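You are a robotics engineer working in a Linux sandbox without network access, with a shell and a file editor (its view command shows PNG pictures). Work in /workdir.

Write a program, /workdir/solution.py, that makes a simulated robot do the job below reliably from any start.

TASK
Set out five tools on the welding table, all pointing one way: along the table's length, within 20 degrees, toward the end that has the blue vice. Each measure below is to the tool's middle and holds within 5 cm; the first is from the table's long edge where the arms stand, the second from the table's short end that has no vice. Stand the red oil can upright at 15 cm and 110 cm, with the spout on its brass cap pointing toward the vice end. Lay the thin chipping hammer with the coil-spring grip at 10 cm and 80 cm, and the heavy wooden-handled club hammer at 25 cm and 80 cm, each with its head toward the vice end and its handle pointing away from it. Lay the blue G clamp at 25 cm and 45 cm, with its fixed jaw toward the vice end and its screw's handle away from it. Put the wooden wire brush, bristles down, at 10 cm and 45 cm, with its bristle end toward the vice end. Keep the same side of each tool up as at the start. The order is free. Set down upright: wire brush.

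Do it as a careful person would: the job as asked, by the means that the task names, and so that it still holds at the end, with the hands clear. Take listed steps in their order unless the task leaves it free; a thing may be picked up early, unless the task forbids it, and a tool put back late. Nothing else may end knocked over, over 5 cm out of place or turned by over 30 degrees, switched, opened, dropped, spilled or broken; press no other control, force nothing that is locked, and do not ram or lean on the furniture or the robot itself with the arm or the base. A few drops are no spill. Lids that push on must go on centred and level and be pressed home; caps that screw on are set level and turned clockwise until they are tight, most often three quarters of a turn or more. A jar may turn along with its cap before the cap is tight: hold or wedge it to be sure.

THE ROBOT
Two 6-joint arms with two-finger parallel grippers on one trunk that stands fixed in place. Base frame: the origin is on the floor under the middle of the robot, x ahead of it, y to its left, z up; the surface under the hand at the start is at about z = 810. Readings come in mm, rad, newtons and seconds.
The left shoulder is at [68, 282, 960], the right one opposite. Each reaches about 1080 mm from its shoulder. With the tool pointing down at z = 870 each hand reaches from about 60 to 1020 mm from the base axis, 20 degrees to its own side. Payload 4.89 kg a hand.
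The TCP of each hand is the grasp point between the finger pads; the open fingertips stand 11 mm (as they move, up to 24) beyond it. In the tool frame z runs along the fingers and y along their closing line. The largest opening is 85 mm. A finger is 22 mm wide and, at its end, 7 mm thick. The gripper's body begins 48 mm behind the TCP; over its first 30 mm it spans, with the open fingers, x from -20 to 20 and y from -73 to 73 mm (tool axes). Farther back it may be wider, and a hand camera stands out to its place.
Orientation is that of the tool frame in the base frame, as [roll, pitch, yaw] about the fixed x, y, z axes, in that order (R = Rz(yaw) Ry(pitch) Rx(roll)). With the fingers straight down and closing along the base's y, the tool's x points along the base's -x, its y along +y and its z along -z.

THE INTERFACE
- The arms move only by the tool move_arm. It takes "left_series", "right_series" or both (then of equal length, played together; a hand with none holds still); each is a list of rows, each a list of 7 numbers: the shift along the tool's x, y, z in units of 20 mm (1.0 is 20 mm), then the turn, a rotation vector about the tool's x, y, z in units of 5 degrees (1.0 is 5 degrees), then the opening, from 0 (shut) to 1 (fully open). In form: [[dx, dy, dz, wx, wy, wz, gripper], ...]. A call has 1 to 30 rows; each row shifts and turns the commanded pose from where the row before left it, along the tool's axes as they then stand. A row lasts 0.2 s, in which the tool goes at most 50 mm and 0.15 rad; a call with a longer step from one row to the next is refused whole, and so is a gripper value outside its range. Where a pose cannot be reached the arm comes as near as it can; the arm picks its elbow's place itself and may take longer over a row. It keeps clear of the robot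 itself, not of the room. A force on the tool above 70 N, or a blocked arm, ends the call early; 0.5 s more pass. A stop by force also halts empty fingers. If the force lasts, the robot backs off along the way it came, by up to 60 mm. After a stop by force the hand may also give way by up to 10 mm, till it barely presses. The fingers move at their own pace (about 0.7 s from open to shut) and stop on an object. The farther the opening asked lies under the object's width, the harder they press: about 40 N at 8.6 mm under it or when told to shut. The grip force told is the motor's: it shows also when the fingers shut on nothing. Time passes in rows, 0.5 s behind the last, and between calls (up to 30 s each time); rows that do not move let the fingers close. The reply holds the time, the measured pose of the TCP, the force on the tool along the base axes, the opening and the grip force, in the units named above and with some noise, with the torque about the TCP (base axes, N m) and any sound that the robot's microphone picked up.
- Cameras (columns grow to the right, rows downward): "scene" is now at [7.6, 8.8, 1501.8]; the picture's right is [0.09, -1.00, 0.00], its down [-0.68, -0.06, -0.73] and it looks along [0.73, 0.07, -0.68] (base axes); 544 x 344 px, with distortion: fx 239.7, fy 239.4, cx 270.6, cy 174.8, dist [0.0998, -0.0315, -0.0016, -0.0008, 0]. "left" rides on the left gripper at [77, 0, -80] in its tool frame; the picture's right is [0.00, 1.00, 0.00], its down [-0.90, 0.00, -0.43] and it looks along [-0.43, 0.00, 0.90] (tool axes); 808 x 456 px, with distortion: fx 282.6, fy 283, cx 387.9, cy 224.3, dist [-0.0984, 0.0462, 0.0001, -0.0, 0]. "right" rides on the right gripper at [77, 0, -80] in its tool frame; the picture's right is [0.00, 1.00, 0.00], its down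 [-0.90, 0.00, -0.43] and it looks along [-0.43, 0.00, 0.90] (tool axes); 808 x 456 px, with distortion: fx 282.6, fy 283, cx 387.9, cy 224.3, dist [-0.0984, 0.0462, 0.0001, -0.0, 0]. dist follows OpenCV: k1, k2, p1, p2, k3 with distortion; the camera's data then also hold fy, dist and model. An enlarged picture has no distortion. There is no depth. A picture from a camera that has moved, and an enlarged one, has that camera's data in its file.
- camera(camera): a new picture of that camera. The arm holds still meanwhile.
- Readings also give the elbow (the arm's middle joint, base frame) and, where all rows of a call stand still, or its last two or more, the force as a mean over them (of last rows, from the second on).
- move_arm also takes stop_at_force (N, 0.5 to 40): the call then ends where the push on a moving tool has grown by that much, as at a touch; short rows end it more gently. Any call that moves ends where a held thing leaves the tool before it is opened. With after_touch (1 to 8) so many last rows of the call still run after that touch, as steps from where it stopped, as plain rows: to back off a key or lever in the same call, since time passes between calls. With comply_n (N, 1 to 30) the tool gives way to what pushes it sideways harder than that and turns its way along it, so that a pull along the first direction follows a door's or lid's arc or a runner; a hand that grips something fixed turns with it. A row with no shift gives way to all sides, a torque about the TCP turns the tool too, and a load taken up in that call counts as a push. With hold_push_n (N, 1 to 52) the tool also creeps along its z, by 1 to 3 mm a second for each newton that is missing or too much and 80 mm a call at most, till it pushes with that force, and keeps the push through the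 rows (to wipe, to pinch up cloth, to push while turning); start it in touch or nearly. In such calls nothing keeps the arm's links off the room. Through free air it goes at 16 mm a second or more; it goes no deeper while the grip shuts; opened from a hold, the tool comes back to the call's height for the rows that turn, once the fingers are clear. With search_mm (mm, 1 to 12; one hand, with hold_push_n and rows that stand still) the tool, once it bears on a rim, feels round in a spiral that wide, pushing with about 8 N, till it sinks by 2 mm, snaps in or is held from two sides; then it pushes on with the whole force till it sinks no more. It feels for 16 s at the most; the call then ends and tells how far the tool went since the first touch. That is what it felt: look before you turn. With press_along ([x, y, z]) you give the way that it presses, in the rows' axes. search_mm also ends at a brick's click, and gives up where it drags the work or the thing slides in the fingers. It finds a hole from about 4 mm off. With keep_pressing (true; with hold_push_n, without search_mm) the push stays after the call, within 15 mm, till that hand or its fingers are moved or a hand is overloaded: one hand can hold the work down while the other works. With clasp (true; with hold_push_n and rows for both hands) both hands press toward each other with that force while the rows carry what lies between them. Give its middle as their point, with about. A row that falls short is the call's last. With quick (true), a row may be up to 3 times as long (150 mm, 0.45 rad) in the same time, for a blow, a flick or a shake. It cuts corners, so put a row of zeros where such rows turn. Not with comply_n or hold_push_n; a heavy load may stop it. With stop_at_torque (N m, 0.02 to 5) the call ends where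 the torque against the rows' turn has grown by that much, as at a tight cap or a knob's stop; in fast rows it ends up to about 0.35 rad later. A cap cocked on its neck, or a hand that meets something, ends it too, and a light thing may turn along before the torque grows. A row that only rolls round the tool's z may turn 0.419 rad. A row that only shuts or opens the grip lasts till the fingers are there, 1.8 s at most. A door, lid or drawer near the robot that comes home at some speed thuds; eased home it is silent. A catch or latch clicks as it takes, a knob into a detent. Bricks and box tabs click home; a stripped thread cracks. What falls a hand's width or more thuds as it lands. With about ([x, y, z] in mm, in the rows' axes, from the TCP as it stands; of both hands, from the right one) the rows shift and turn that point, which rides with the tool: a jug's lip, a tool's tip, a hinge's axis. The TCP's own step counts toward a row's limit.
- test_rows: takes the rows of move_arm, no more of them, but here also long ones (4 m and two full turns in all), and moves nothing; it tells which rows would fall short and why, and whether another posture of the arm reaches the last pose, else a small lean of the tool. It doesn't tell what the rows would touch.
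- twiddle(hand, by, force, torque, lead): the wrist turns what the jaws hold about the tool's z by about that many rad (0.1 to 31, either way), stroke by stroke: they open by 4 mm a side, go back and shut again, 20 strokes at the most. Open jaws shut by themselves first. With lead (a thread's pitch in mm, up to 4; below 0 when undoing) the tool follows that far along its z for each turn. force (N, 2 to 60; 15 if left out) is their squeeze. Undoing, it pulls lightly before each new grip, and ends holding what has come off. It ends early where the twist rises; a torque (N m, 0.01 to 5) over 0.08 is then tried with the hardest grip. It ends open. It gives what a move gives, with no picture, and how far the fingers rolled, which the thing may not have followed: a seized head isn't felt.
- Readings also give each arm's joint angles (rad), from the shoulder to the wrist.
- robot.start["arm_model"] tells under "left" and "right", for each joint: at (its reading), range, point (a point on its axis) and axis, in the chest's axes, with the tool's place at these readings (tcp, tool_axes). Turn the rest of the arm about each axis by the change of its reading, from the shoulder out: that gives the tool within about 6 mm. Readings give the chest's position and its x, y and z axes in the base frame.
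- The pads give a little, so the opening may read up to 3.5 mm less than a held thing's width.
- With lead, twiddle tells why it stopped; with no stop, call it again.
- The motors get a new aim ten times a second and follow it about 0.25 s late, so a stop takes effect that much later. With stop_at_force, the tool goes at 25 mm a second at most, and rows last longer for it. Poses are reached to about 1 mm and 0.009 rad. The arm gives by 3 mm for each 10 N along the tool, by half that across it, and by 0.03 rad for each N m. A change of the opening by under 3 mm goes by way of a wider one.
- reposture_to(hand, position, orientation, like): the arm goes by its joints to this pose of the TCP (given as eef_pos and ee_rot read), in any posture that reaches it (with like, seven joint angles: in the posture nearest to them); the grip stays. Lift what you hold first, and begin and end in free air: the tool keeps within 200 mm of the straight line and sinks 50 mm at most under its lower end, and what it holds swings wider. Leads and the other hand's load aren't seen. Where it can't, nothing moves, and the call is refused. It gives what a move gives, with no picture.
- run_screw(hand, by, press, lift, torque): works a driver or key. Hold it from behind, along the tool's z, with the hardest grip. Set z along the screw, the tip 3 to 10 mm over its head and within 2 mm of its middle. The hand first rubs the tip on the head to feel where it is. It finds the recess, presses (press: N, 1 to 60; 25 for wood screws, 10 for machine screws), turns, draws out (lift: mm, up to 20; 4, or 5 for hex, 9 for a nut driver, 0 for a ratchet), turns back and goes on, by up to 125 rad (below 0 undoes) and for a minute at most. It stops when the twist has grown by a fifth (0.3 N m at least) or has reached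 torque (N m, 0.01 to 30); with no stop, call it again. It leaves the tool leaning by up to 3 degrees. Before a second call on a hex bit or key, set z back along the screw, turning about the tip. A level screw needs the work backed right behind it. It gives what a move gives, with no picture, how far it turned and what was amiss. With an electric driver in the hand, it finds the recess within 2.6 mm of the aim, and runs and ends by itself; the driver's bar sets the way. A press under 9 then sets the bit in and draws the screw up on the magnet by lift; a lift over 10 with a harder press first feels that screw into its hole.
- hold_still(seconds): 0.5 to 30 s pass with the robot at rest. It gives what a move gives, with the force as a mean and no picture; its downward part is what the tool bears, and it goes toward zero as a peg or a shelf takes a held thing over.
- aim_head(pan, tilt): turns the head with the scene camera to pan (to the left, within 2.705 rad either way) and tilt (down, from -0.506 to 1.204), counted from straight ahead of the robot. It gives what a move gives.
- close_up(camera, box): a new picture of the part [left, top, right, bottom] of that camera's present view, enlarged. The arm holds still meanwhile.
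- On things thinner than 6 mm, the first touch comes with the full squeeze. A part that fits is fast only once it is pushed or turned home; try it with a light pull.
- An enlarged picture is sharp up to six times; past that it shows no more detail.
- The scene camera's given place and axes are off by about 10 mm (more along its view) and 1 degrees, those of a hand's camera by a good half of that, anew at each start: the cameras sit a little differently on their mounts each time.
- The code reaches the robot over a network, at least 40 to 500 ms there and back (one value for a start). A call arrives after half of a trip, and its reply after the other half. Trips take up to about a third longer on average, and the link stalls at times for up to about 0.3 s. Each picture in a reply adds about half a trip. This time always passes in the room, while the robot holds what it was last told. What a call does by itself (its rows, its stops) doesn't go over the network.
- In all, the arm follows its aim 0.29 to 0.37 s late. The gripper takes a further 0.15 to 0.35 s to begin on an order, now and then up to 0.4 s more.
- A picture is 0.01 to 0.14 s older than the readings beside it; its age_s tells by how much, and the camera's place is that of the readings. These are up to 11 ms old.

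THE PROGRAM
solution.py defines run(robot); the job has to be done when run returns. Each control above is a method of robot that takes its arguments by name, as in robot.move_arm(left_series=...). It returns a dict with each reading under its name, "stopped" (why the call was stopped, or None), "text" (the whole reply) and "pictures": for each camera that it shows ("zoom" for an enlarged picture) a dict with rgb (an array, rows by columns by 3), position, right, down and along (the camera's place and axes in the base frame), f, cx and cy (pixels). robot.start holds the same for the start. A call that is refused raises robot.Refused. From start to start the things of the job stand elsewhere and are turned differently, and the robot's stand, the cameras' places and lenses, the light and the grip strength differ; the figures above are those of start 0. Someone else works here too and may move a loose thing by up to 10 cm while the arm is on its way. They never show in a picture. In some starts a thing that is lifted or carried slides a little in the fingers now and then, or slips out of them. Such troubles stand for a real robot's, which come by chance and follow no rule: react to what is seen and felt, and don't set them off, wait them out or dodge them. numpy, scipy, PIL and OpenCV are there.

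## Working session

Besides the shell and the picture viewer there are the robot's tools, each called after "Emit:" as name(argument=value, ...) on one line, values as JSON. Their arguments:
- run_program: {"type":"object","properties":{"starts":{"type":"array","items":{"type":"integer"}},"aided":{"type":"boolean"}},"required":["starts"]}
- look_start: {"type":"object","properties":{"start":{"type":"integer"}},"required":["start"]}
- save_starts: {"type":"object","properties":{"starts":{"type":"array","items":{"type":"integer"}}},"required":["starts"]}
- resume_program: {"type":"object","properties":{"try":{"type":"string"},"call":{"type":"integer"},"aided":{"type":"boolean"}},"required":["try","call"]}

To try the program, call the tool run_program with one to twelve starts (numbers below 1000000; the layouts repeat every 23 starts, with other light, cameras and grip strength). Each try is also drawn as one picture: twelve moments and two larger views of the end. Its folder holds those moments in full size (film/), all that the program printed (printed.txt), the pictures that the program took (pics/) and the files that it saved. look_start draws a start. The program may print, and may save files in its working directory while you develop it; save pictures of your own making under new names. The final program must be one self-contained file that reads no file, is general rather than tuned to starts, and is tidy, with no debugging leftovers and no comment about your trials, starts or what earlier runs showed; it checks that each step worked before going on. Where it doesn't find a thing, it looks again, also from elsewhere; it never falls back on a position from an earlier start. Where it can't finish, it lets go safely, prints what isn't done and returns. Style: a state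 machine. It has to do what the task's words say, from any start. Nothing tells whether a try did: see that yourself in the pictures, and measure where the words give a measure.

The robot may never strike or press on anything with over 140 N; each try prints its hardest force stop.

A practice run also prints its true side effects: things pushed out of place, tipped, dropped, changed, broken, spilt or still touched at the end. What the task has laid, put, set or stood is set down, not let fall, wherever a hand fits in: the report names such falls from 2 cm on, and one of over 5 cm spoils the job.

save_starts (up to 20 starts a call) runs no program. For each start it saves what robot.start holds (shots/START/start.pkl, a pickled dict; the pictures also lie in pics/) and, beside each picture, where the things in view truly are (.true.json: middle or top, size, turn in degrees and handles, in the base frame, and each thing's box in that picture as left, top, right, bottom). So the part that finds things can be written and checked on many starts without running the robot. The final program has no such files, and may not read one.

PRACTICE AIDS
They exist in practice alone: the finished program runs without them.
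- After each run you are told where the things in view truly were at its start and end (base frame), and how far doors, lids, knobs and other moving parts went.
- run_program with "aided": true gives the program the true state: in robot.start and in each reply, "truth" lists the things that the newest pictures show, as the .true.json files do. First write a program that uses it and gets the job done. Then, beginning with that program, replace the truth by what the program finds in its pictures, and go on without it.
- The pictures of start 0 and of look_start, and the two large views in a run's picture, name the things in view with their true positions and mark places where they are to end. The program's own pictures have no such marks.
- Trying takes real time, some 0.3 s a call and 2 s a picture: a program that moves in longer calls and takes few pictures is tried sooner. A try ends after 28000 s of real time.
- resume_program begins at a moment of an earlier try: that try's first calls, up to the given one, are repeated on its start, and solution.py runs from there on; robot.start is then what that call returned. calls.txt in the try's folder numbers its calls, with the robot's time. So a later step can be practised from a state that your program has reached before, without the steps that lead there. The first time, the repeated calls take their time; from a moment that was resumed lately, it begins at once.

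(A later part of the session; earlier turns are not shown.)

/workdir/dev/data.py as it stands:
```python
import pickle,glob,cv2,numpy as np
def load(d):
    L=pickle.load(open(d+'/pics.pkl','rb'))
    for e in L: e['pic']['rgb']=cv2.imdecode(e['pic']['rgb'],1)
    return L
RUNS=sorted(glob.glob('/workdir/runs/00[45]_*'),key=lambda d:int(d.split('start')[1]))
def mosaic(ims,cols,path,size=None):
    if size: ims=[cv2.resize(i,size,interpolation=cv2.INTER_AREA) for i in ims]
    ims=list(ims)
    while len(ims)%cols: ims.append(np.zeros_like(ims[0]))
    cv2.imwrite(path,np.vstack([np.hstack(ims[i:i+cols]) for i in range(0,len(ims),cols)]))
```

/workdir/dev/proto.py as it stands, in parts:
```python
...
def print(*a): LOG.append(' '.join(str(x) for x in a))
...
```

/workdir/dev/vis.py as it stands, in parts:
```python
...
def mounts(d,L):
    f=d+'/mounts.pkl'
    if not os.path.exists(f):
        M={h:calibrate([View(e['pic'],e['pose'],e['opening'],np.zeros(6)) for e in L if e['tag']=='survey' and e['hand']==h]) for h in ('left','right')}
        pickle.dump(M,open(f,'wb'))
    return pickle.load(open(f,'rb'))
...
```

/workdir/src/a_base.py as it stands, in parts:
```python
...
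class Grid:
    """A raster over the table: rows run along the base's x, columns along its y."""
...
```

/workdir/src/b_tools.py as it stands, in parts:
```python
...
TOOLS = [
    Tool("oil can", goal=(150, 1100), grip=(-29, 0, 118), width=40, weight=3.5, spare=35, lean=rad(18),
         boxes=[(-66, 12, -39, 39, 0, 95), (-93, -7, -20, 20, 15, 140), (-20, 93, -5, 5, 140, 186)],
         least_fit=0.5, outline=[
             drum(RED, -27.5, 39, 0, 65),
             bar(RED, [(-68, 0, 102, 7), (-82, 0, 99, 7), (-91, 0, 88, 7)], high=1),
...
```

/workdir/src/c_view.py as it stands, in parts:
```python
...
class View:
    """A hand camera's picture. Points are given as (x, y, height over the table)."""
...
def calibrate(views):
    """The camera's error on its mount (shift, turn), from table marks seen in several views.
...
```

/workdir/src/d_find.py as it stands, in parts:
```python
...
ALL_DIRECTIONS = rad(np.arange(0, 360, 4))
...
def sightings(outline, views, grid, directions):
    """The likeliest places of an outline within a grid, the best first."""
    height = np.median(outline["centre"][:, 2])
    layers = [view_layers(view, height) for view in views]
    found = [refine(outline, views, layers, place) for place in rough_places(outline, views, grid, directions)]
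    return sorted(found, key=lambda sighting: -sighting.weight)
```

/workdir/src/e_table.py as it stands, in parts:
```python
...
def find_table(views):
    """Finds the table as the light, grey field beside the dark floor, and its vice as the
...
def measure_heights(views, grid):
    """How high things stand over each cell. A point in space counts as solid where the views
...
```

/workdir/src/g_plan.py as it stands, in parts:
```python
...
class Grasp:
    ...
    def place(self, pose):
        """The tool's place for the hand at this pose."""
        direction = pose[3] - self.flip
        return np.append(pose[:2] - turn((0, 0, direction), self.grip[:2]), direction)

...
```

```bash
cd /workdir && for s in 15 6; do echo == $s; ls -la runs/007_start$s runs/007_start$s/pics | head -30; cat runs/007_start$s/printed.txt; ls runs/007_start$s/pics | wc -l; done; ls -la runs/007_start14; cat runs/007_start14/printed.txt; df -h /workdir; free -m
```

```text
== 15
runs/007_start15:
total 72
drwxr-xr-x  4 agent agent  4096 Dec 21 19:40 .
drwxr-xr-x 32 agent agent  4096 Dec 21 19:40 ..
drwxr-xr-x  2 agent agent  4096 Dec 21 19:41 .link
drwxr-xr-x  2 agent agent  4096 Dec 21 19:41 pics
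-rw-r--r--  1 agent agent     0 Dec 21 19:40 printed.txt
-rw-r--r--  1 agent agent 54293 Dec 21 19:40 solution.py

runs/007_start15/pics:
total 8380
drwxr-xr-x 2 agent agent   4096 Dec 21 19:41 .
drwxr-xr-x 4 agent agent   4096 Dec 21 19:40 ..
-rw-r--r-- 1 agent agent    270 Jan  1  1970 000_left.json
-rw-r--r-- 1 agent agent 443776 Jan  1  1970 000_left.png
-rw-r--r-- 1 agent agent    268 Jan  1  1970 000_right.json
-rw-r--r-- 1 agent agent 438283 Jan  1  1970 000_right.png
-rw-r--r-- 1 agent agent    273 Jan  1  1970 000_scene.json
-rw-r--r-- 1 agent agent 286519 Jan  1  1970 000_scene.png
-rw-r--r-- 1 agent agent    269 Jan  1  1970 005_right.json
-rw-r--r-- 1 agent agent 454567 Jan  1  1970 005_right.png
-rw-r--r-- 1 agent agent    271 Jan  1  1970 007_right.json
-rw-r--r-- 1 agent agent 450432 Jan  1  1970 007_right.png
-rw-r--r-- 1 agent agent    271 Jan  1  1970 010_right.json
-rw-r--r-- 1 agent agent 440192 Jan  1  1970 010_right.png
-rw-r--r-- 1 agent agent    270 Jan  1  1970 012_right.json
-rw-r--r-- 1 agent agent 461817 Jan  1  1970 012_right.png
-rw-r--r-- 1 agent agent    270 Jan  1  1970 015_right.json
-rw-r--r-- 1 agent agent 449899 Jan  1  1970 015_right.png
-rw-r--r-- 1 agent agent    271 Jan  1  1970 017_right.json
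38
== 6
runs/007_start6:
total 72
drwxr-xr-x  4 agent agent  4096 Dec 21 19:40 .
drwxr-xr-x 32 agent agent  4096 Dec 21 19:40 ..
drwxr-xr-x  2 agent agent  4096 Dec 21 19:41 .link
drwxr-xr-x  2 agent agent  4096 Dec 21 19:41 pics
-rw-r--r--  1 agent agent     0 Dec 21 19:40 printed.txt
-rw-r--r--  1 agent agent 54293 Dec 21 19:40 solution.py

runs/007_start6/pics:
total 8328
drwxr-xr-x 2 agent agent   4096 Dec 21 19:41 .
drwxr-xr-x 4 agent agent   4096 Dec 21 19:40 ..
-rw-r--r-- 1 agent agent    270 Jan  1  1970 000_left.json
-rw-r--r-- 1 agent agent 442374 Jan  1  1970 000_left.png
-rw-r--r-- 1 agent agent    272 Jan  1  1970 000_right.json
-rw-r--r-- 1 agent agent 447913 Jan  1  1970 000_right.png
-rw-r--r-- 1 agent agent    273 Jan  1  1970 000_scene.json
-rw-r--r-- 1 agent agent 275259 Jan  1  1970 000_scene.png
-rw-r--r-- 1 agent agent    272 Jan  1  1970 005_right.json
-rw-r--r-- 1 agent agent 457141 Jan  1  1970 005_right.png
-rw-r--r-- 1 agent agent    272 Jan  1  1970 007_right.json
-rw-r--r-- 1 agent agent 453501 Jan  1  1970 007_right.png
-rw-r--r-- 1 agent agent    272 Jan  1  1970 010_right.json
-rw-r--r-- 1 agent agent 450620 Jan  1  1970 010_right.png
-rw-r--r-- 1 agent agent    270 Jan  1  1970 012_right.json
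-rw-r--r-- 1 agent agent 455574 Jan  1  1970 012_right.png
-rw-r--r-- 1 agent agent    270 Jan  1  1970 015_right.json
-rw-r--r-- 1 agent agent 454500 Jan  1  1970 015_right.png
-rw-r--r-- 1 agent agent    271 Jan  1  1970 017_right.json
38
total 32228
drwxr-xr-x  4 agent agent     4096 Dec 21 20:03 .
drwxr-xr-x 32 agent agent     4096 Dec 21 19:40 ..
-rw-r--r--  1 agent agent     5302 Jan  1  1970 calls.txt
drwxr-xr-x  2 agent agent     4096 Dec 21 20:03 film
-rw-r--r--  1 agent agent  1802987 Jan  1  1970 film.png
-rw-r--r--  1 agent agent   797770 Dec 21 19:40 heights.pkl
-rw-r--r--  1 agent agent    11600 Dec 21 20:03 log.txt
-rw-r--r--  1 agent agent      293 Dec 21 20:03 mounts.pkl
drwxr-xr-x  2 agent agent     4096 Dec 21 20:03 pics
-rw-r--r--  1 agent agent 30293781 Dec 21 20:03 pics.pkl
-rw-r--r--  1 agent agent      531 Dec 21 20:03 printed.txt
-rw-r--r--  1 agent agent    54293 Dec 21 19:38 solution.py
wire brush: the hand met something on its way down
wire brush: the hand met something on its way down
wire brush: the hand met something on its way down
wire brush: the hand met something on its way down
wire brush: the hand met something on its way down
wire brush: the hand met something on its way down
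wire brush: the hand met something on its way down
wire brush: the hand met something on its way down
wire brush: the hand met something on its way down
wire brush: the hand met something on its way down
Not done: wire brush
Filesystem      Size  Used Avail Use% Mounted on
/dev/vda        252G  2.8G   79G   4% /
               total        used        free      shared  buff/cache   available
Mem:            3987         390        3423          13         430        3596
Swap:              0           0           0
```

```bash
cd /workdir && (dmesg 2>/dev/null | tail -20); cat dev/t_h.py; cat dev/vis.py; ls -la runs/007_start15/.link; cat runs/007_start14/log.txt | cut -c1-200
```

```text
import sys; sys.path.insert(0,'/workdir/dev')
from data import *
ims=[]
for d in sys.argv[1:]:
    o,H=pickle.load(open(d+'/heights.pkl','rb')); H=np.pad(H,((0,4),(0,8)))[:313,:637]
    ims.append((cv2.applyColorMap((H*1.27).astype(np.uint8),cv2.COLORMAP_TURBO)*((H>0)[...,None]).astype(np.uint8))[::-1,::-1])
    if len(sys.argv)<4:
        j=int((285-o[1])/2.5); print(o,[(o[0]+2.5*i,H[i,j]) for i in range(225,275,2)])
mosaic(ims,2 if len(ims)<5 else 3,'dev/m0.png',(955,470) if len(ims)<5 else None)
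import glob,sys,pickle,os,time
sys.path.insert(0,'/workdir/dev')
from data import *
for f in sorted(glob.glob('/workdir/src/*.py')): exec(compile(open(f).read(),f,'exec'))
def tplace(e,n):
    t=e['truth'][n]; return np.array([*t['centre'][:2],wrap(rad(t['yaw']+(180 if n=='oil can' else 0)))])
def mounts(d,L):
    f=d+'/mounts.pkl'
    if not os.path.exists(f):
        M={h:calibrate([View(e['pic'],e['pose'],e['opening'],np.zeros(6)) for e in L if e['tag']=='survey' and e['hand']==h]) for h in ('left','right')}
        pickle.dump(M,open(f,'wb'))
    return pickle.load(open(f,'rb'))
def loadv(d):
    L=load(d); M=mounts(d,L)
    for e in L: e['view']=View(e['pic'],e['pose'],e['opening'],M[e['hand']])
    return L
total 320
drwxr-xr-x 2 agent agent 4096 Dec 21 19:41 .
drwxr-xr-x 4 agent agent 4096 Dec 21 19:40 ..
-rw-r--r-- 1 agent agent 4826 Jan  1  1970 answer0
-rw-r--r-- 1 agent agent 3452 Jan  1  1970 answer1
-rw-r--r-- 1 agent agent 1777 Jan  1  1970 answer10
-rw-r--r-- 1 agent agent 4525 Jan  1  1970 answer11
-rw-r--r-- 1 agent agent 2892 Jan  1  1970 answer12
-rw-r--r-- 1 agent agent 4261 Jan  1  1970 answer13
-rw-r--r-- 1 agent agent 2632 Jan  1  1970 answer14
-rw-r--r-- 1 agent agent 4450 Jan  1  1970 answer15
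-rw-r--r-- 1 agent agent 2819 Jan  1  1970 answer16
-rw-r--r-- 1 agent agent 3996 Jan  1  1970 answer17
-rw-r--r-- 1 agent agent 2363 Jan  1  1970 answer18
-rw-r--r-- 1 agent agent 3446 Jan  1  1970 answer19
-rw-r--r-- 1 agent agent 3460 Jan  1  1970 answer2
-rw-r--r-- 1 agent agent 3278 Jan  1  1970 answer20
-rw-r--r-- 1 agent agent 1667 Jan  1  1970 answer21
-rw-r--r-- 1 agent agent 3282 Jan  1  1970 answer22
-rw-r--r-- 1 agent agent 1667 Jan  1  1970 answer23
-rw-r--r-- 1 agent agent 3118 Jan  1  1970 answer24
-rw-r--r-- 1 agent agent 1489 Jan  1  1970 answer25
-rw-r--r-- 1 agent agent 3259 Jan  1  1970 answer26
-rw-r--r-- 1 agent agent 1634 Jan  1  1970 answer27
-rw-r--r-- 1 agent agent 3802 Jan  1  1970 answer28
-rw-r--r-- 1 agent agent 2193 Jan  1  1970 answer29
-rw-r--r-- 1 agent agent 3419 Jan  1  1970 answer3
-rw-r--r-- 1 agent agent 3826 Jan  1  1970 answer30
-rw-r--r-- 1 agent agent 2193 Jan  1  1970 answer31
-rw-r--r-- 1 agent agent 3302 Jan  1  1970 answer32
-rw-r--r-- 1 agent agent 1667 Jan  1  1970 answer33
-rw-r--r-- 1 agent agent 3296 Jan  1  1970 answer34
-rw-r--r-- 1 agent agent 1667 Jan  1  1970 answer35
-rw-r--r-- 1 agent agent 3430 Jan  1  1970 answer36
-rw-r--r-- 1 agent agent 1810 Jan  1  1970 answer4
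-rw-r--r-- 1 agent agent 3002 Jan  1  1970 answer5
-rw-r--r-- 1 agent agent 1381 Jan  1  1970 answer6
-rw-r--r-- 1 agent agent 3076 Jan  1  1970 answer7
-rw-r--r-- 1 agent agent 1449 Jan  1  1970 answer8
-rw-r--r-- 1 agent agent 3404 Jan  1  1970 answer9
-rw-r--r-- 1 agent agent 1422 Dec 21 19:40 call1
-rw-r--r-- 1 agent agent   62 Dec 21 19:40 call10
-rw-r--r-- 1 agent agent 1436 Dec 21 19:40 call11
-rw-r--r-- 1 agent agent   62 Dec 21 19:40 call12
-rw-r--r-- 1 agent agent  752 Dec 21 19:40 call13
-rw-r--r-- 1 agent agent   62 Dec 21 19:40 call14
-rw-r--r-- 1 agent agent  691 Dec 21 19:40 call15
-rw-r--r-- 1 agent agent   62 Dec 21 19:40 call16
-rw-r--r-- 1 agent agent 1393 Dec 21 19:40 call17
-rw-r--r-- 1 agent agent   62 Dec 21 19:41 call18
-rw-r--r-- 1 agent agent 1391 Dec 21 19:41 call19
-rw-r--r-- 1 agent agent 1561 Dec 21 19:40 call2
-rw-r--r-- 1 agent agent  277 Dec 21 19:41 call20
-rw-r--r-- 1 agent agent   61 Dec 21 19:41 call21
-rw-r--r-- 1 agent agent  837 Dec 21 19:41 call22
-rw-r--r-- 1 agent agent   61 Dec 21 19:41 call23
-rw-r--r-- 1 agent agent  987 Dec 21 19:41 call24
-rw-r--r-- 1 agent agent   61 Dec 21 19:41 call25
-rw-r--r-- 1 agent agent 1355 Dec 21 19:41 call26
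-rw-r--r-- 1 agent agent   61 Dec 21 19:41 call27
-rw-r--r-- 1 agent agent 1393 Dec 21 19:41 call28
-rw-r--r-- 1 agent agent   61 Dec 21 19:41 call29
-rw-r--r-- 1 agent agent  277 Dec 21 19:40 call3
-rw-r--r-- 1 agent agent  698 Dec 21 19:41 call30
-rw-r--r-- 1 agent agent   61 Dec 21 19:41 call31
-rw-r--r-- 1 agent agent  680 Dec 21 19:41 call32
-rw-r--r-- 1 agent agent   61 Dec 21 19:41 call33
-rw-r--r-- 1 agent agent 1360 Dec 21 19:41 call34
-rw-r--r-- 1 agent agent   61 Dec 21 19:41 call35
-rw-r--r-- 1 agent agent 1400 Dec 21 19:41 call36
-rw-r--r-- 1 agent agent   62 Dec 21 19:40 call4
-rw-r--r-- 1 agent agent  835 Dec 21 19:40 call5
-rw-r--r-- 1 agent agent   62 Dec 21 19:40 call6
-rw-r--r-- 1 agent agent  992 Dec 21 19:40 call7
-rw-r--r-- 1 agent agent   62 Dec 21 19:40 call8
-rw-r--r-- 1 agent agent 1339 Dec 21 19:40 call9
-rw-r--r-- 1 agent agent    5 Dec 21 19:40 pid
-rw-r--r-- 1 agent agent    0 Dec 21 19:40 up
      #15 sight oil can [700, -330, -151] fit 0.60 share 1.00 err [0, 0, -1]
      #15 sight chipping hammer [652, -32, 7] fit 0.60 share 1.00 err [-1, 0, 0]
      #15 sight wire brush [915, 371, 87] fit 0.80 share 1.00 err [-1, -1, 0]
      #15 sight club hammer [633, 225, -112] fit 0.77 share 1.00 err [-1, 1, -1]
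      #15 sight G clamp [718, 491, -156] fit 0.75 share 1.00 err [-1, 1, 1]
  53.5 survey corner [382. 767.] (138s)
  53.5 plan oil can right flip 3 shift 0 open 75 lean 0.00 0.00 from [700, -330, -151] to [532, -333, -90] (17s)
      #16 sight oil can [700, -329, -150] fit 0.77 share 1.00 err [0, -1, 0]
  87.0 approach oil can  (9s)
      #17 sight oil can [702, -327, -150] fit 0.66 share 0.94 err [-3, -1, 0]
      #18 sight oil can [703, -328, -149] fit 0.55 share 0.78 err [-4, 0, 1]
  97.5 descend oil can pose [725, -314, 928, 30, 18, 0] open 75.3 grip 0 F [0.1, 0.1, -0.2] tilt 0 (15s)
  99.8 grip oil can pose [725, -314, 928, 30, 18, 0] open 40.0 grip 31 F [-0.1, -0.7, 3.2] tilt 0 (2s)
      lifts [42, 42, 42, 42, 42, 42, 42, 22, 22, 22, 22, 22, 22, 22, 22, 22] bend [692, -331, -150]
 111.0 carry oil can pose [532, -304, 950, 90, 18, 0] open 40.0 grip 31 F [-0.8, 0.2, -3.7] tilt 1 (14s)
 117.8 set_down oil can pose [530, -305, 1027, 90, 18, 0] open 85.3 grip 0 F [0.0, -0.2, 0.6] tilt 0 (7s)
      #19 sight oil can [531, -330, -91] fit 0.68 share 1.00 err [-3, -1, 0]
 117.8 inspect oil can  (5s)
 117.8 plan chipping hammer right flip 0 shift 0 open 45 lean 0.00 0.00 from [652, -32, 7] to [482, -33, -90] (2s)
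      #20 sight chipping hammer [651, -31, 8] fit 0.66 share 1.00 err [-2, 1, 1]
 123.5 approach chipping hammer  (8s)
      #21 sight chipping hammer [632, -34, 8] fit 0.72 share 0.61 err [-21, 1, 1]
      #22 sight chipping hammer [660, -30, 8] fit 0.64 share 0.45 err [8, 1, 1]
 133.4 descend chipping hammer pose [663, -32, 838, 8, 0, 0] open 45.0 grip 0 F [0.3, -0.2, -0.3] tilt 1 (13s)
 135.8 grip chipping hammer pose [663, -33, 838, 8, 0, 0] open 10.2 grip 31 F [0.7, 1.0, 0.3] tilt 1 (2s)
      lifts [22, 22, 22, 22, 22, 22, 22, 22, 22, 22, 22, 22, 22, 22, 22, 22] bend [566, -32, -41]
 146.9 carry chipping hammer pose [480, -45, 859, -90, 0, 0] open 9.5 grip 31 F [-0.6, 0.4, -4.1] tilt 1 (585s)
 157.8 set_down chipping hammer pose [479, -45, 937, -90, 0, 0] open 85.1 grip 0 F [-0.2, 0.0, -0.1] tilt 1 (12s)
      #23 sight chipping hammer [482, -33, -91] fit 0.67 share 1.00 err [-1, 0, -1]
 157.8 inspect chipping hammer  (5s)
 167.9 plan wire brush left flip 0 shift 0 open 55 lean 0.00 0.00 from [915, 371, 87] to [482, 317, -90] (11s)
      #24 sight wire brush [915, 372, 87] fit 0.94 share 0.78 err [0, 0, 0]
 175.6 approach wire brush  (11s)
      #25 sight wire brush [915, 367, 87] fit 0.94 share 0.72 err [-5, 0, 0]
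  !! the hand met something on its way down
 192.7 descend wire brush pose [918, 406, 870, 87, 0, 0] open 55.3 grip 0 F [-1.0, 0.2, 1.1] tilt 0 (18s)
 197.3 recover wire brush pose [919, 407, 954, 87, 0, 0] open 85.3 grip 0 F [-0.1, -0.2, 0.7] tilt 0 (5s)
      #26 sight wire brush [915, 372, 87] fit 0.94 share 1.00 err [0, 0, 0]
 200.0 relocate wire brush  (7s)
 200.0 plan wire brush left flip 3 shift -15 open 42 lean 0.00 0.00 from [915, 372, -273] to [482, 317, -90] (2s)
      #27 sight wire brush [916, 369, 87] fit 0.93 share 1.00 err [-2, -2, 0]
 210.8 approach wire brush  (11s)
      #28 sight wire brush [916, 369, 87] fit 0.94 share 0.91 err [-2, -1, 0]
  !! the hand met something on its way down
 225.9 descend wire brush pose [919, 390, 866, -93, 0, 0] open 42.1 grip 0 F [-0.6, 0.6, -0.6] tilt 0 (19s)
 230.8 recover wire brush pose [919, 389, 954, -93, 0, 0] open 85.0 grip 0 F [0.3, -0.1, 0.3] tilt 0 (6s)
      #29 sight wire brush [915, 370, 87] fit 0.94 share 1.00 err [-2, -1, 0]
 233.5 relocate wire brush  (6s)
 233.5 plan wire brush left flip 0 shift 0 open 55 lean 0.00 0.00 from [915, 370, 87] to [482, 317, -90] (3s)
      #30 sight wire brush [915, 368, 87] fit 0.95 share 0.75 err [-4, 0, 0]
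 244.3 approach wire brush  (12s)
      #31 sight wire brush [915, 368, 87] fit 0.94 share 0.72 err [-4, -1, 0]
  !! the hand met something on its way down
 259.1 descend wire brush pose [918, 403, 870, 87, 0, 0] open 55.1 grip 1 F [0.3, 0.1, 1.7] tilt 0 (17s)
 264.0 recover wire brush pose [918, 404, 953, 87, 0, 0] open 84.8 grip 0 F [1.1, 0.7, -0.3] tilt 0 (5s)
      #32 sight wire brush [916, 373, 87] fit 0.95 share 1.00 err [1, -1, 0]
 266.7 relocate wire brush  (8s)
 266.7 plan wire brush left flip 3 shift -15 open 42 lean 0.00 0.00 from [916, 373, -273] to [482, 317, -90] (3s)
      #33 sight wire brush [916, 369, 87] fit 0.94 share 1.00 err [-3, -1, 0]
 278.4 approach wire brush  (12s)
      #34 sight wire brush [916, 370, 87] fit 0.94 share 0.91 err [-2, -1, 0]
  !! the hand met something on its way down
 293.4 descend wire brush pose [917, 388, 866, -93, 0, 0] open 42.3 grip 0 F [-1.1, 0.4, -0.1] tilt 0 (16s)
 298.6 recover wire brush pose [917, 388, 954, -93, 0, 0] open 85.4 grip 0 F [0.3, 0.0, 0.3] tilt 0 (6s)
      #35 sight wire brush [916, 372, 87] fit 0.94 share 1.00 err [0, -1, 0]
 301.2 relocate wire brush  (7s)
 301.2 plan wire brush left flip 0 shift 0 open 55 lean 0.00 0.00 from [916, 372, 87] to [482, 317, -90] (3s)
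      #36 sight wire brush [915, 369, 87] fit 0.95 share 0.75 err [-3, -1, 0]
 312.4 approach wire brush  (11s)
      #37 sight wire brush [915, 368, 87] fit 0.94 share 0.72 err [-4, 0, 0]
  !! the hand met something on its way down
 327.2 descend wire brush pose [918, 404, 870, 86, 0, 0] open 55.3 grip 0 F [-0.8, -0.8, 0.3] tilt 0 (16s)
 332.1 recover wire brush pose [920, 405, 953, 86, 0, 0] open 85.5 grip 0 F [-0.5, 0.6, -0.8] tilt 0 (6s)
      #38 sight wire brush [915, 372, 87] fit 0.95 share 1.00 err [0, 0, 0]
 335.0 relocate wire brush  (7s)
 335.0 plan wire brush left flip 3 shift -15 open 42 lean 0.00 0.00 from [915, 372, -273] to [482, 317, -90] (3s)
      #39 sight wire brush [916, 370, 87] fit 0.94 share 1.00 err [-1, -1, 0]
 346.3 approach wire brush  (12s)
      #40 sight wire brush [916, 370, 87] fit 0.94 share 0.91 err [-1, -1, 0]
  !! the hand met something on its way down
 361.5 descend wire brush pose [917, 390, 866, -93, 0, 0] open 42.1 grip 0 F [-0.7, -0.2, 1.4] tilt 0 (19s)
 366.3 recover wire brush pose [917, 390, 954, -93, 0, 0] open 84.9 grip 0 F [0.3, 0.3, -0.2] tilt 0 (6s)
      #41 sight wire brush [915, 370, 87] fit 0.94 share 1.00 err [-2, 0, 0]
 369.0 relocate wire brush  (6s)
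 369.0 plan wire brush left flip 0 shift 0 open 55 lean 0.00 0.00 from [915, 370, 87] to [482, 317, -90] (3s)
      #42 sight wire brush [915, 369, 87] fit 0.95 share 0.78 err [-3, 0, 0]
 380.1 approach wire brush  (13s)
      #43 sight wire brush [915, 367, 87] fit 0.94 share 0.72 err [-5, -1, 0]
  !! the hand met something on its way down
 394.9 descend wire brush pose [917, 404, 870, 87, 0, 0] open 54.7 grip 0 F [-0.9, 0.3, 1.7] tilt 0 (17s)
 399.9 recover wire brush pose [917, 405, 954, 87, 0, 0] open 84.7 grip 0 F [0.2, -1.0, 0.7] tilt 0 (6s)
      #44 sight wire brush [916, 372, 87] fit 0.95 share 1.00 err [0, -1, 0]
 402.6 relocate wire brush  (7s)
 402.6 plan wire brush left flip 3 shift 30 open 42 lean 0.00 0.00 from [916, 372, -273] to [482, 317, -90] (3s)
      #45 sight wire brush [916, 370, 87] fit 0.95 share 1.00 err [-2, -1, 0]
 413.8 approach wire brush  (12s)
      #46 sight wire brush [917, 369, 87] fit 0.94 share 0.84 err [-3, -2, 0]
  !! the hand met something on its way down
 428.7 descend wire brush pose [920, 435, 866, -93, 0, 0] open 42.3 grip 0 F [-0.7, -0.7, 0.0] tilt 0 (19s)
 433.6 recover wire brush pose [921, 435, 954, -93, 0, 0] open 85.2 grip 0 F [-0.2, -0.2, 0.0] tilt 0 (6s)
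      #47 sight wire brush [916, 371, 87] fit 0.95 share 1.00 err [-1, -1, 0]
 436.5 relocate wire brush  (6s)
 436.5 plan wire brush left flip 0 shift 0 open 55 lean 0.00 0.00 from [916, 371, 87] to [482, 317, -90] (3s)
      #48 sight wire brush [915, 368, 87] fit 0.95 share 0.78 err [-4, -1, 0]
 447.5 approach wire brush  (12s)
      #49 sight wire brush [915, 368, 87] fit 0.93 share 0.72 err [-4, -1, 0]
  !! the hand met something on its way down
 462.1 descend wire brush pose [918, 403, 870, 86, 0, 0] open 55.2 grip 0 F [-0.5, -0.3, 1.4] tilt 0 (16s)
 467.1 recover wire brush pose [917, 403, 954, 86, 0, 0] open 85.4 grip 0 F [0.8, -0.4, -0.1] tilt 0 (6s)
      #50 sight wire brush [916, 373, 87] fit 0.94 share 1.00 err [1, -1, 0]
 469.8 relocate wire brush  (7s)
 469.8 plan wire brush left flip 3 shift -15 open 42 lean 0.00 0.00 from [916, 373, -273] to [482, 317, -90] (3s)
      #51 sight wire brush [916, 369, 87] fit 0.94 share 1.00 err [-3, -2, 0]
 480.8 approach wire brush  (10s)
      #52 sight wire brush [916, 370, 87] fit 0.94 share 0.91 err [-2, -1, 0]
  !! the hand met something on its way down
 495.6 descend wire brush pose [918, 388, 866, -93, 0, 0] open 42.5 grip 0 F [-0.7, -0.8, 0.5] tilt 0 (15s)
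 500.6 recover wire brush pose [917, 388, 955, -93, 0, 0] open 84.9 grip 0 F [-0.3, -0.4, 0.4] tilt 0 (6s)
      #53 sight wire brush [916, 371, 87] fit 0.94 share 1.00 err [-1, -1, 0]
 503.2 relocate wire brush  (7s)
 503.2 plan club hammer left flip 3 shift 0 open 56 lean 0.00 0.00 from [633, 225, -112] to [632, -33, -90] (4s)
      #54 sight club hammer [633, 223, -111] fit 0.79 share 1.00 err [2, 1, 0]
 513.8 approach club hammer  (13s)
      #55 sight club hammer [632, 222, -111] fit 0.72 share 0.90 err [2, 1, 0]
      #56 sight club hammer [632, 223, -112] fit 0.56 share 0.63 err [2, 1, -1]
 529.0 descend club hammer pose [611, 161, 837, 69, 0, 0] open 56.1 grip 0 F [0.1, -0.2, -0.5] tilt 0 (24s)
 538.0 grip club hammer pose [603, 147, 837, 69, 0, 0] open 26.4 grip 30 F [-1.8, 3.8, 5.7] tilt 0 (10s)
      lifts [22, 22, 22, 22, 22, 22, 22, 22, 22, 22, 22, 22, 22, 22, 22, 22] bend [632, 95, -100]
 553.3 carry club hammer pose [632, -115, 859, 90, 0, 0] open 26.4 grip 31 F [0.4, 0.2, -11.0] tilt 0 (19s)
 565.9 set_down club hammer pose [633, -110, 937, 90, 0, 0] open 85.2 grip 0 F [-0.6, -0.1, -0.8] tilt 0 (14s)
      #57 sight club hammer [632, -38, -91] fit 0.74 share 1.00 err [2, 0, -1]
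 565.9 inspect club hammer  (4s)
 565.9 plan g clamp left flip 3 shift 0 open 50 lean 0.00 0.00 from [718, 491, -156] to [632, 317, -90] (3s)
      #58 sight G clamp [717, 491, -157] fit 0.79 share 1.00 err [-1, 0, 0]
 575.9 approach g clamp  (10s)
      #59 sight G clamp [718, 491, -157] fit 0.86 share 0.66 err [-2, 1, 0]
      #60 sight G clamp [716, 491, -157] fit 0.76 share 0.60 err [0, 0, 0]
 591.1 descend g clamp pose [724, 452, 838, 23, 0, 0] open 50.0 grip 0 F [0.3, -0.4, -0.2] tilt 0 (19s)
 595.2 grip g clamp pose [724, 452, 838, 23, 0, 0] open 22.3 grip 31 F [0.0, 0.3, 0.0] tilt 0 (3s)
      lifts [22, 22, 22, 22, 22, 22, 22, 22, 22, 22, 22, 22, 22, 22, 22, 22] bend [674, 404, -123]
 610.2 carry g clamp pose [671, 309, 858, 90, 0, 0] open 22.3 grip 31 F [-0.1, -0.3, -3.5] tilt 2 (23s)
 620.1 set_down g clamp pose [670, 309, 936, 90, 0, 0] open 85.1 grip 0 F [0.5, -0.3, -0.4] tilt 0 (12s)
      #61 sight G clamp [633, 316, -91] fit 0.76 share 1.00 err [0, 1, -1]
 620.1 inspect g clamp  (4s)
      #65 sight oil can [533, -333, -91] fit 0.63 share 1.00 err [0, 1, 0]
      #65 sight chipping hammer [483, -34, -91] fit 0.63 share 1.00 err [0, 1, -1]
      #65 sight wire brush [916, 366, -93] fit 0.74 share 1.00 err [-6, -2, 180]
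      #65 sight club hammer [632, -37, -91] fit 0.77 share 1.00 err [1, 0, -1]
      #65 sight G clamp [632, 315, -91] fit 0.78 share 1.00 err [1, 0, -1]
 652.6 review  (44s)
```

```bash
cd /workdir && cat dev/data.py && cat > dev/t_mem.py <<'EOF'
import sys; sys.path.insert(0,'/workdir/dev')
from vis import *
import resource,tracemalloc
def rss(): return resource.getrusage(resource.RUSAGE_SELF).ru_maxrss//1024
d=sys.argv[1]
L=[e for e in load(d) if e['tag']=='survey'][:16]; M=mounts(d,L)
print('base',rss()); tracemalloc.start()
def rep(n,t=[time.time()]):
    c,p=tracemalloc.get_traced_memory(); print(n,'cur',c>>20,'peak',p>>20,'rss',rss(),'%.1fs'%(time.time()-t[0])); tracemalloc.reset_peak(); t[0]=time.time()
views=[View(e['pic'],e['pose'],e['opening'],M[e['hand']]) for e in L]; rep('views')
calibrate(views[:8]); rep('cal')
table=find_table(views); rep('table')
corners = [table.place(a, b) for a in (-60, 720) for b in (-40, 1550)]
for tool in TOOLS:
    s=sightings(tool.outline,views,Grid(corners,3.5),ALL_DIRECTIONS); rep(tool.name+' %.2f'%s[0].fit)
measure_heights(views,Grid(corners,2.5)); rep('heights')
EOF
python dev/t_mem.py runs/007_start14
python - <<'EOF'
import sys; sys.path.insert(0,'/workdir/dev')
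from vis import *
L=load('runs/007_start14')
mosaic([L[i]['pic']['rgb'][...,::-1] for i in (24,25,27,28)],2,'dev/m0.png')
EOF
```

```text
import pickle,glob,cv2,numpy as np
def load(d):
    L=pickle.load(open(d+'/pics.pkl','rb'))
    for e in L: e['pic']['rgb']=cv2.imdecode(e['pic']['rgb'],1)
    return L
RUNS=sorted(glob.glob('/workdir/runs/00[45]_*'),key=lambda d:int(d.split('start')[1]))
def mosaic(ims,cols,path,size=None):
    if size: ims=[cv2.resize(i,size,interpolation=cv2.INTER_AREA) for i in ims]
    ims=list(ims)
    while len(ims)%cols: ims.append(np.zeros_like(ims[0]))
    cv2.imwrite(path,np.vstack([np.hstack(ims[i:i+cols]) for i in range(0,len(ims),cols)]))
base 166
views cur 5 peak 5 rss 166 0.0s
cal cur 39 peak 71 rss 206 2.4s
table cur 73 peak 219 rss 351 1.6s
oil can 0.60 cur 73 peak 458 rss 580 8.7s
chipping hammer 0.60 cur 73 peak 342 rss 580 6.4s
wire brush 0.80 cur 73 peak 309 rss 580 4.9s
club hammer 0.77 cur 73 peak 327 rss 580 5.9s
G clamp 0.75 cur 73 peak 324 rss 580 5.3s
heights cur 73 peak 286 rss 580 6.6s
```

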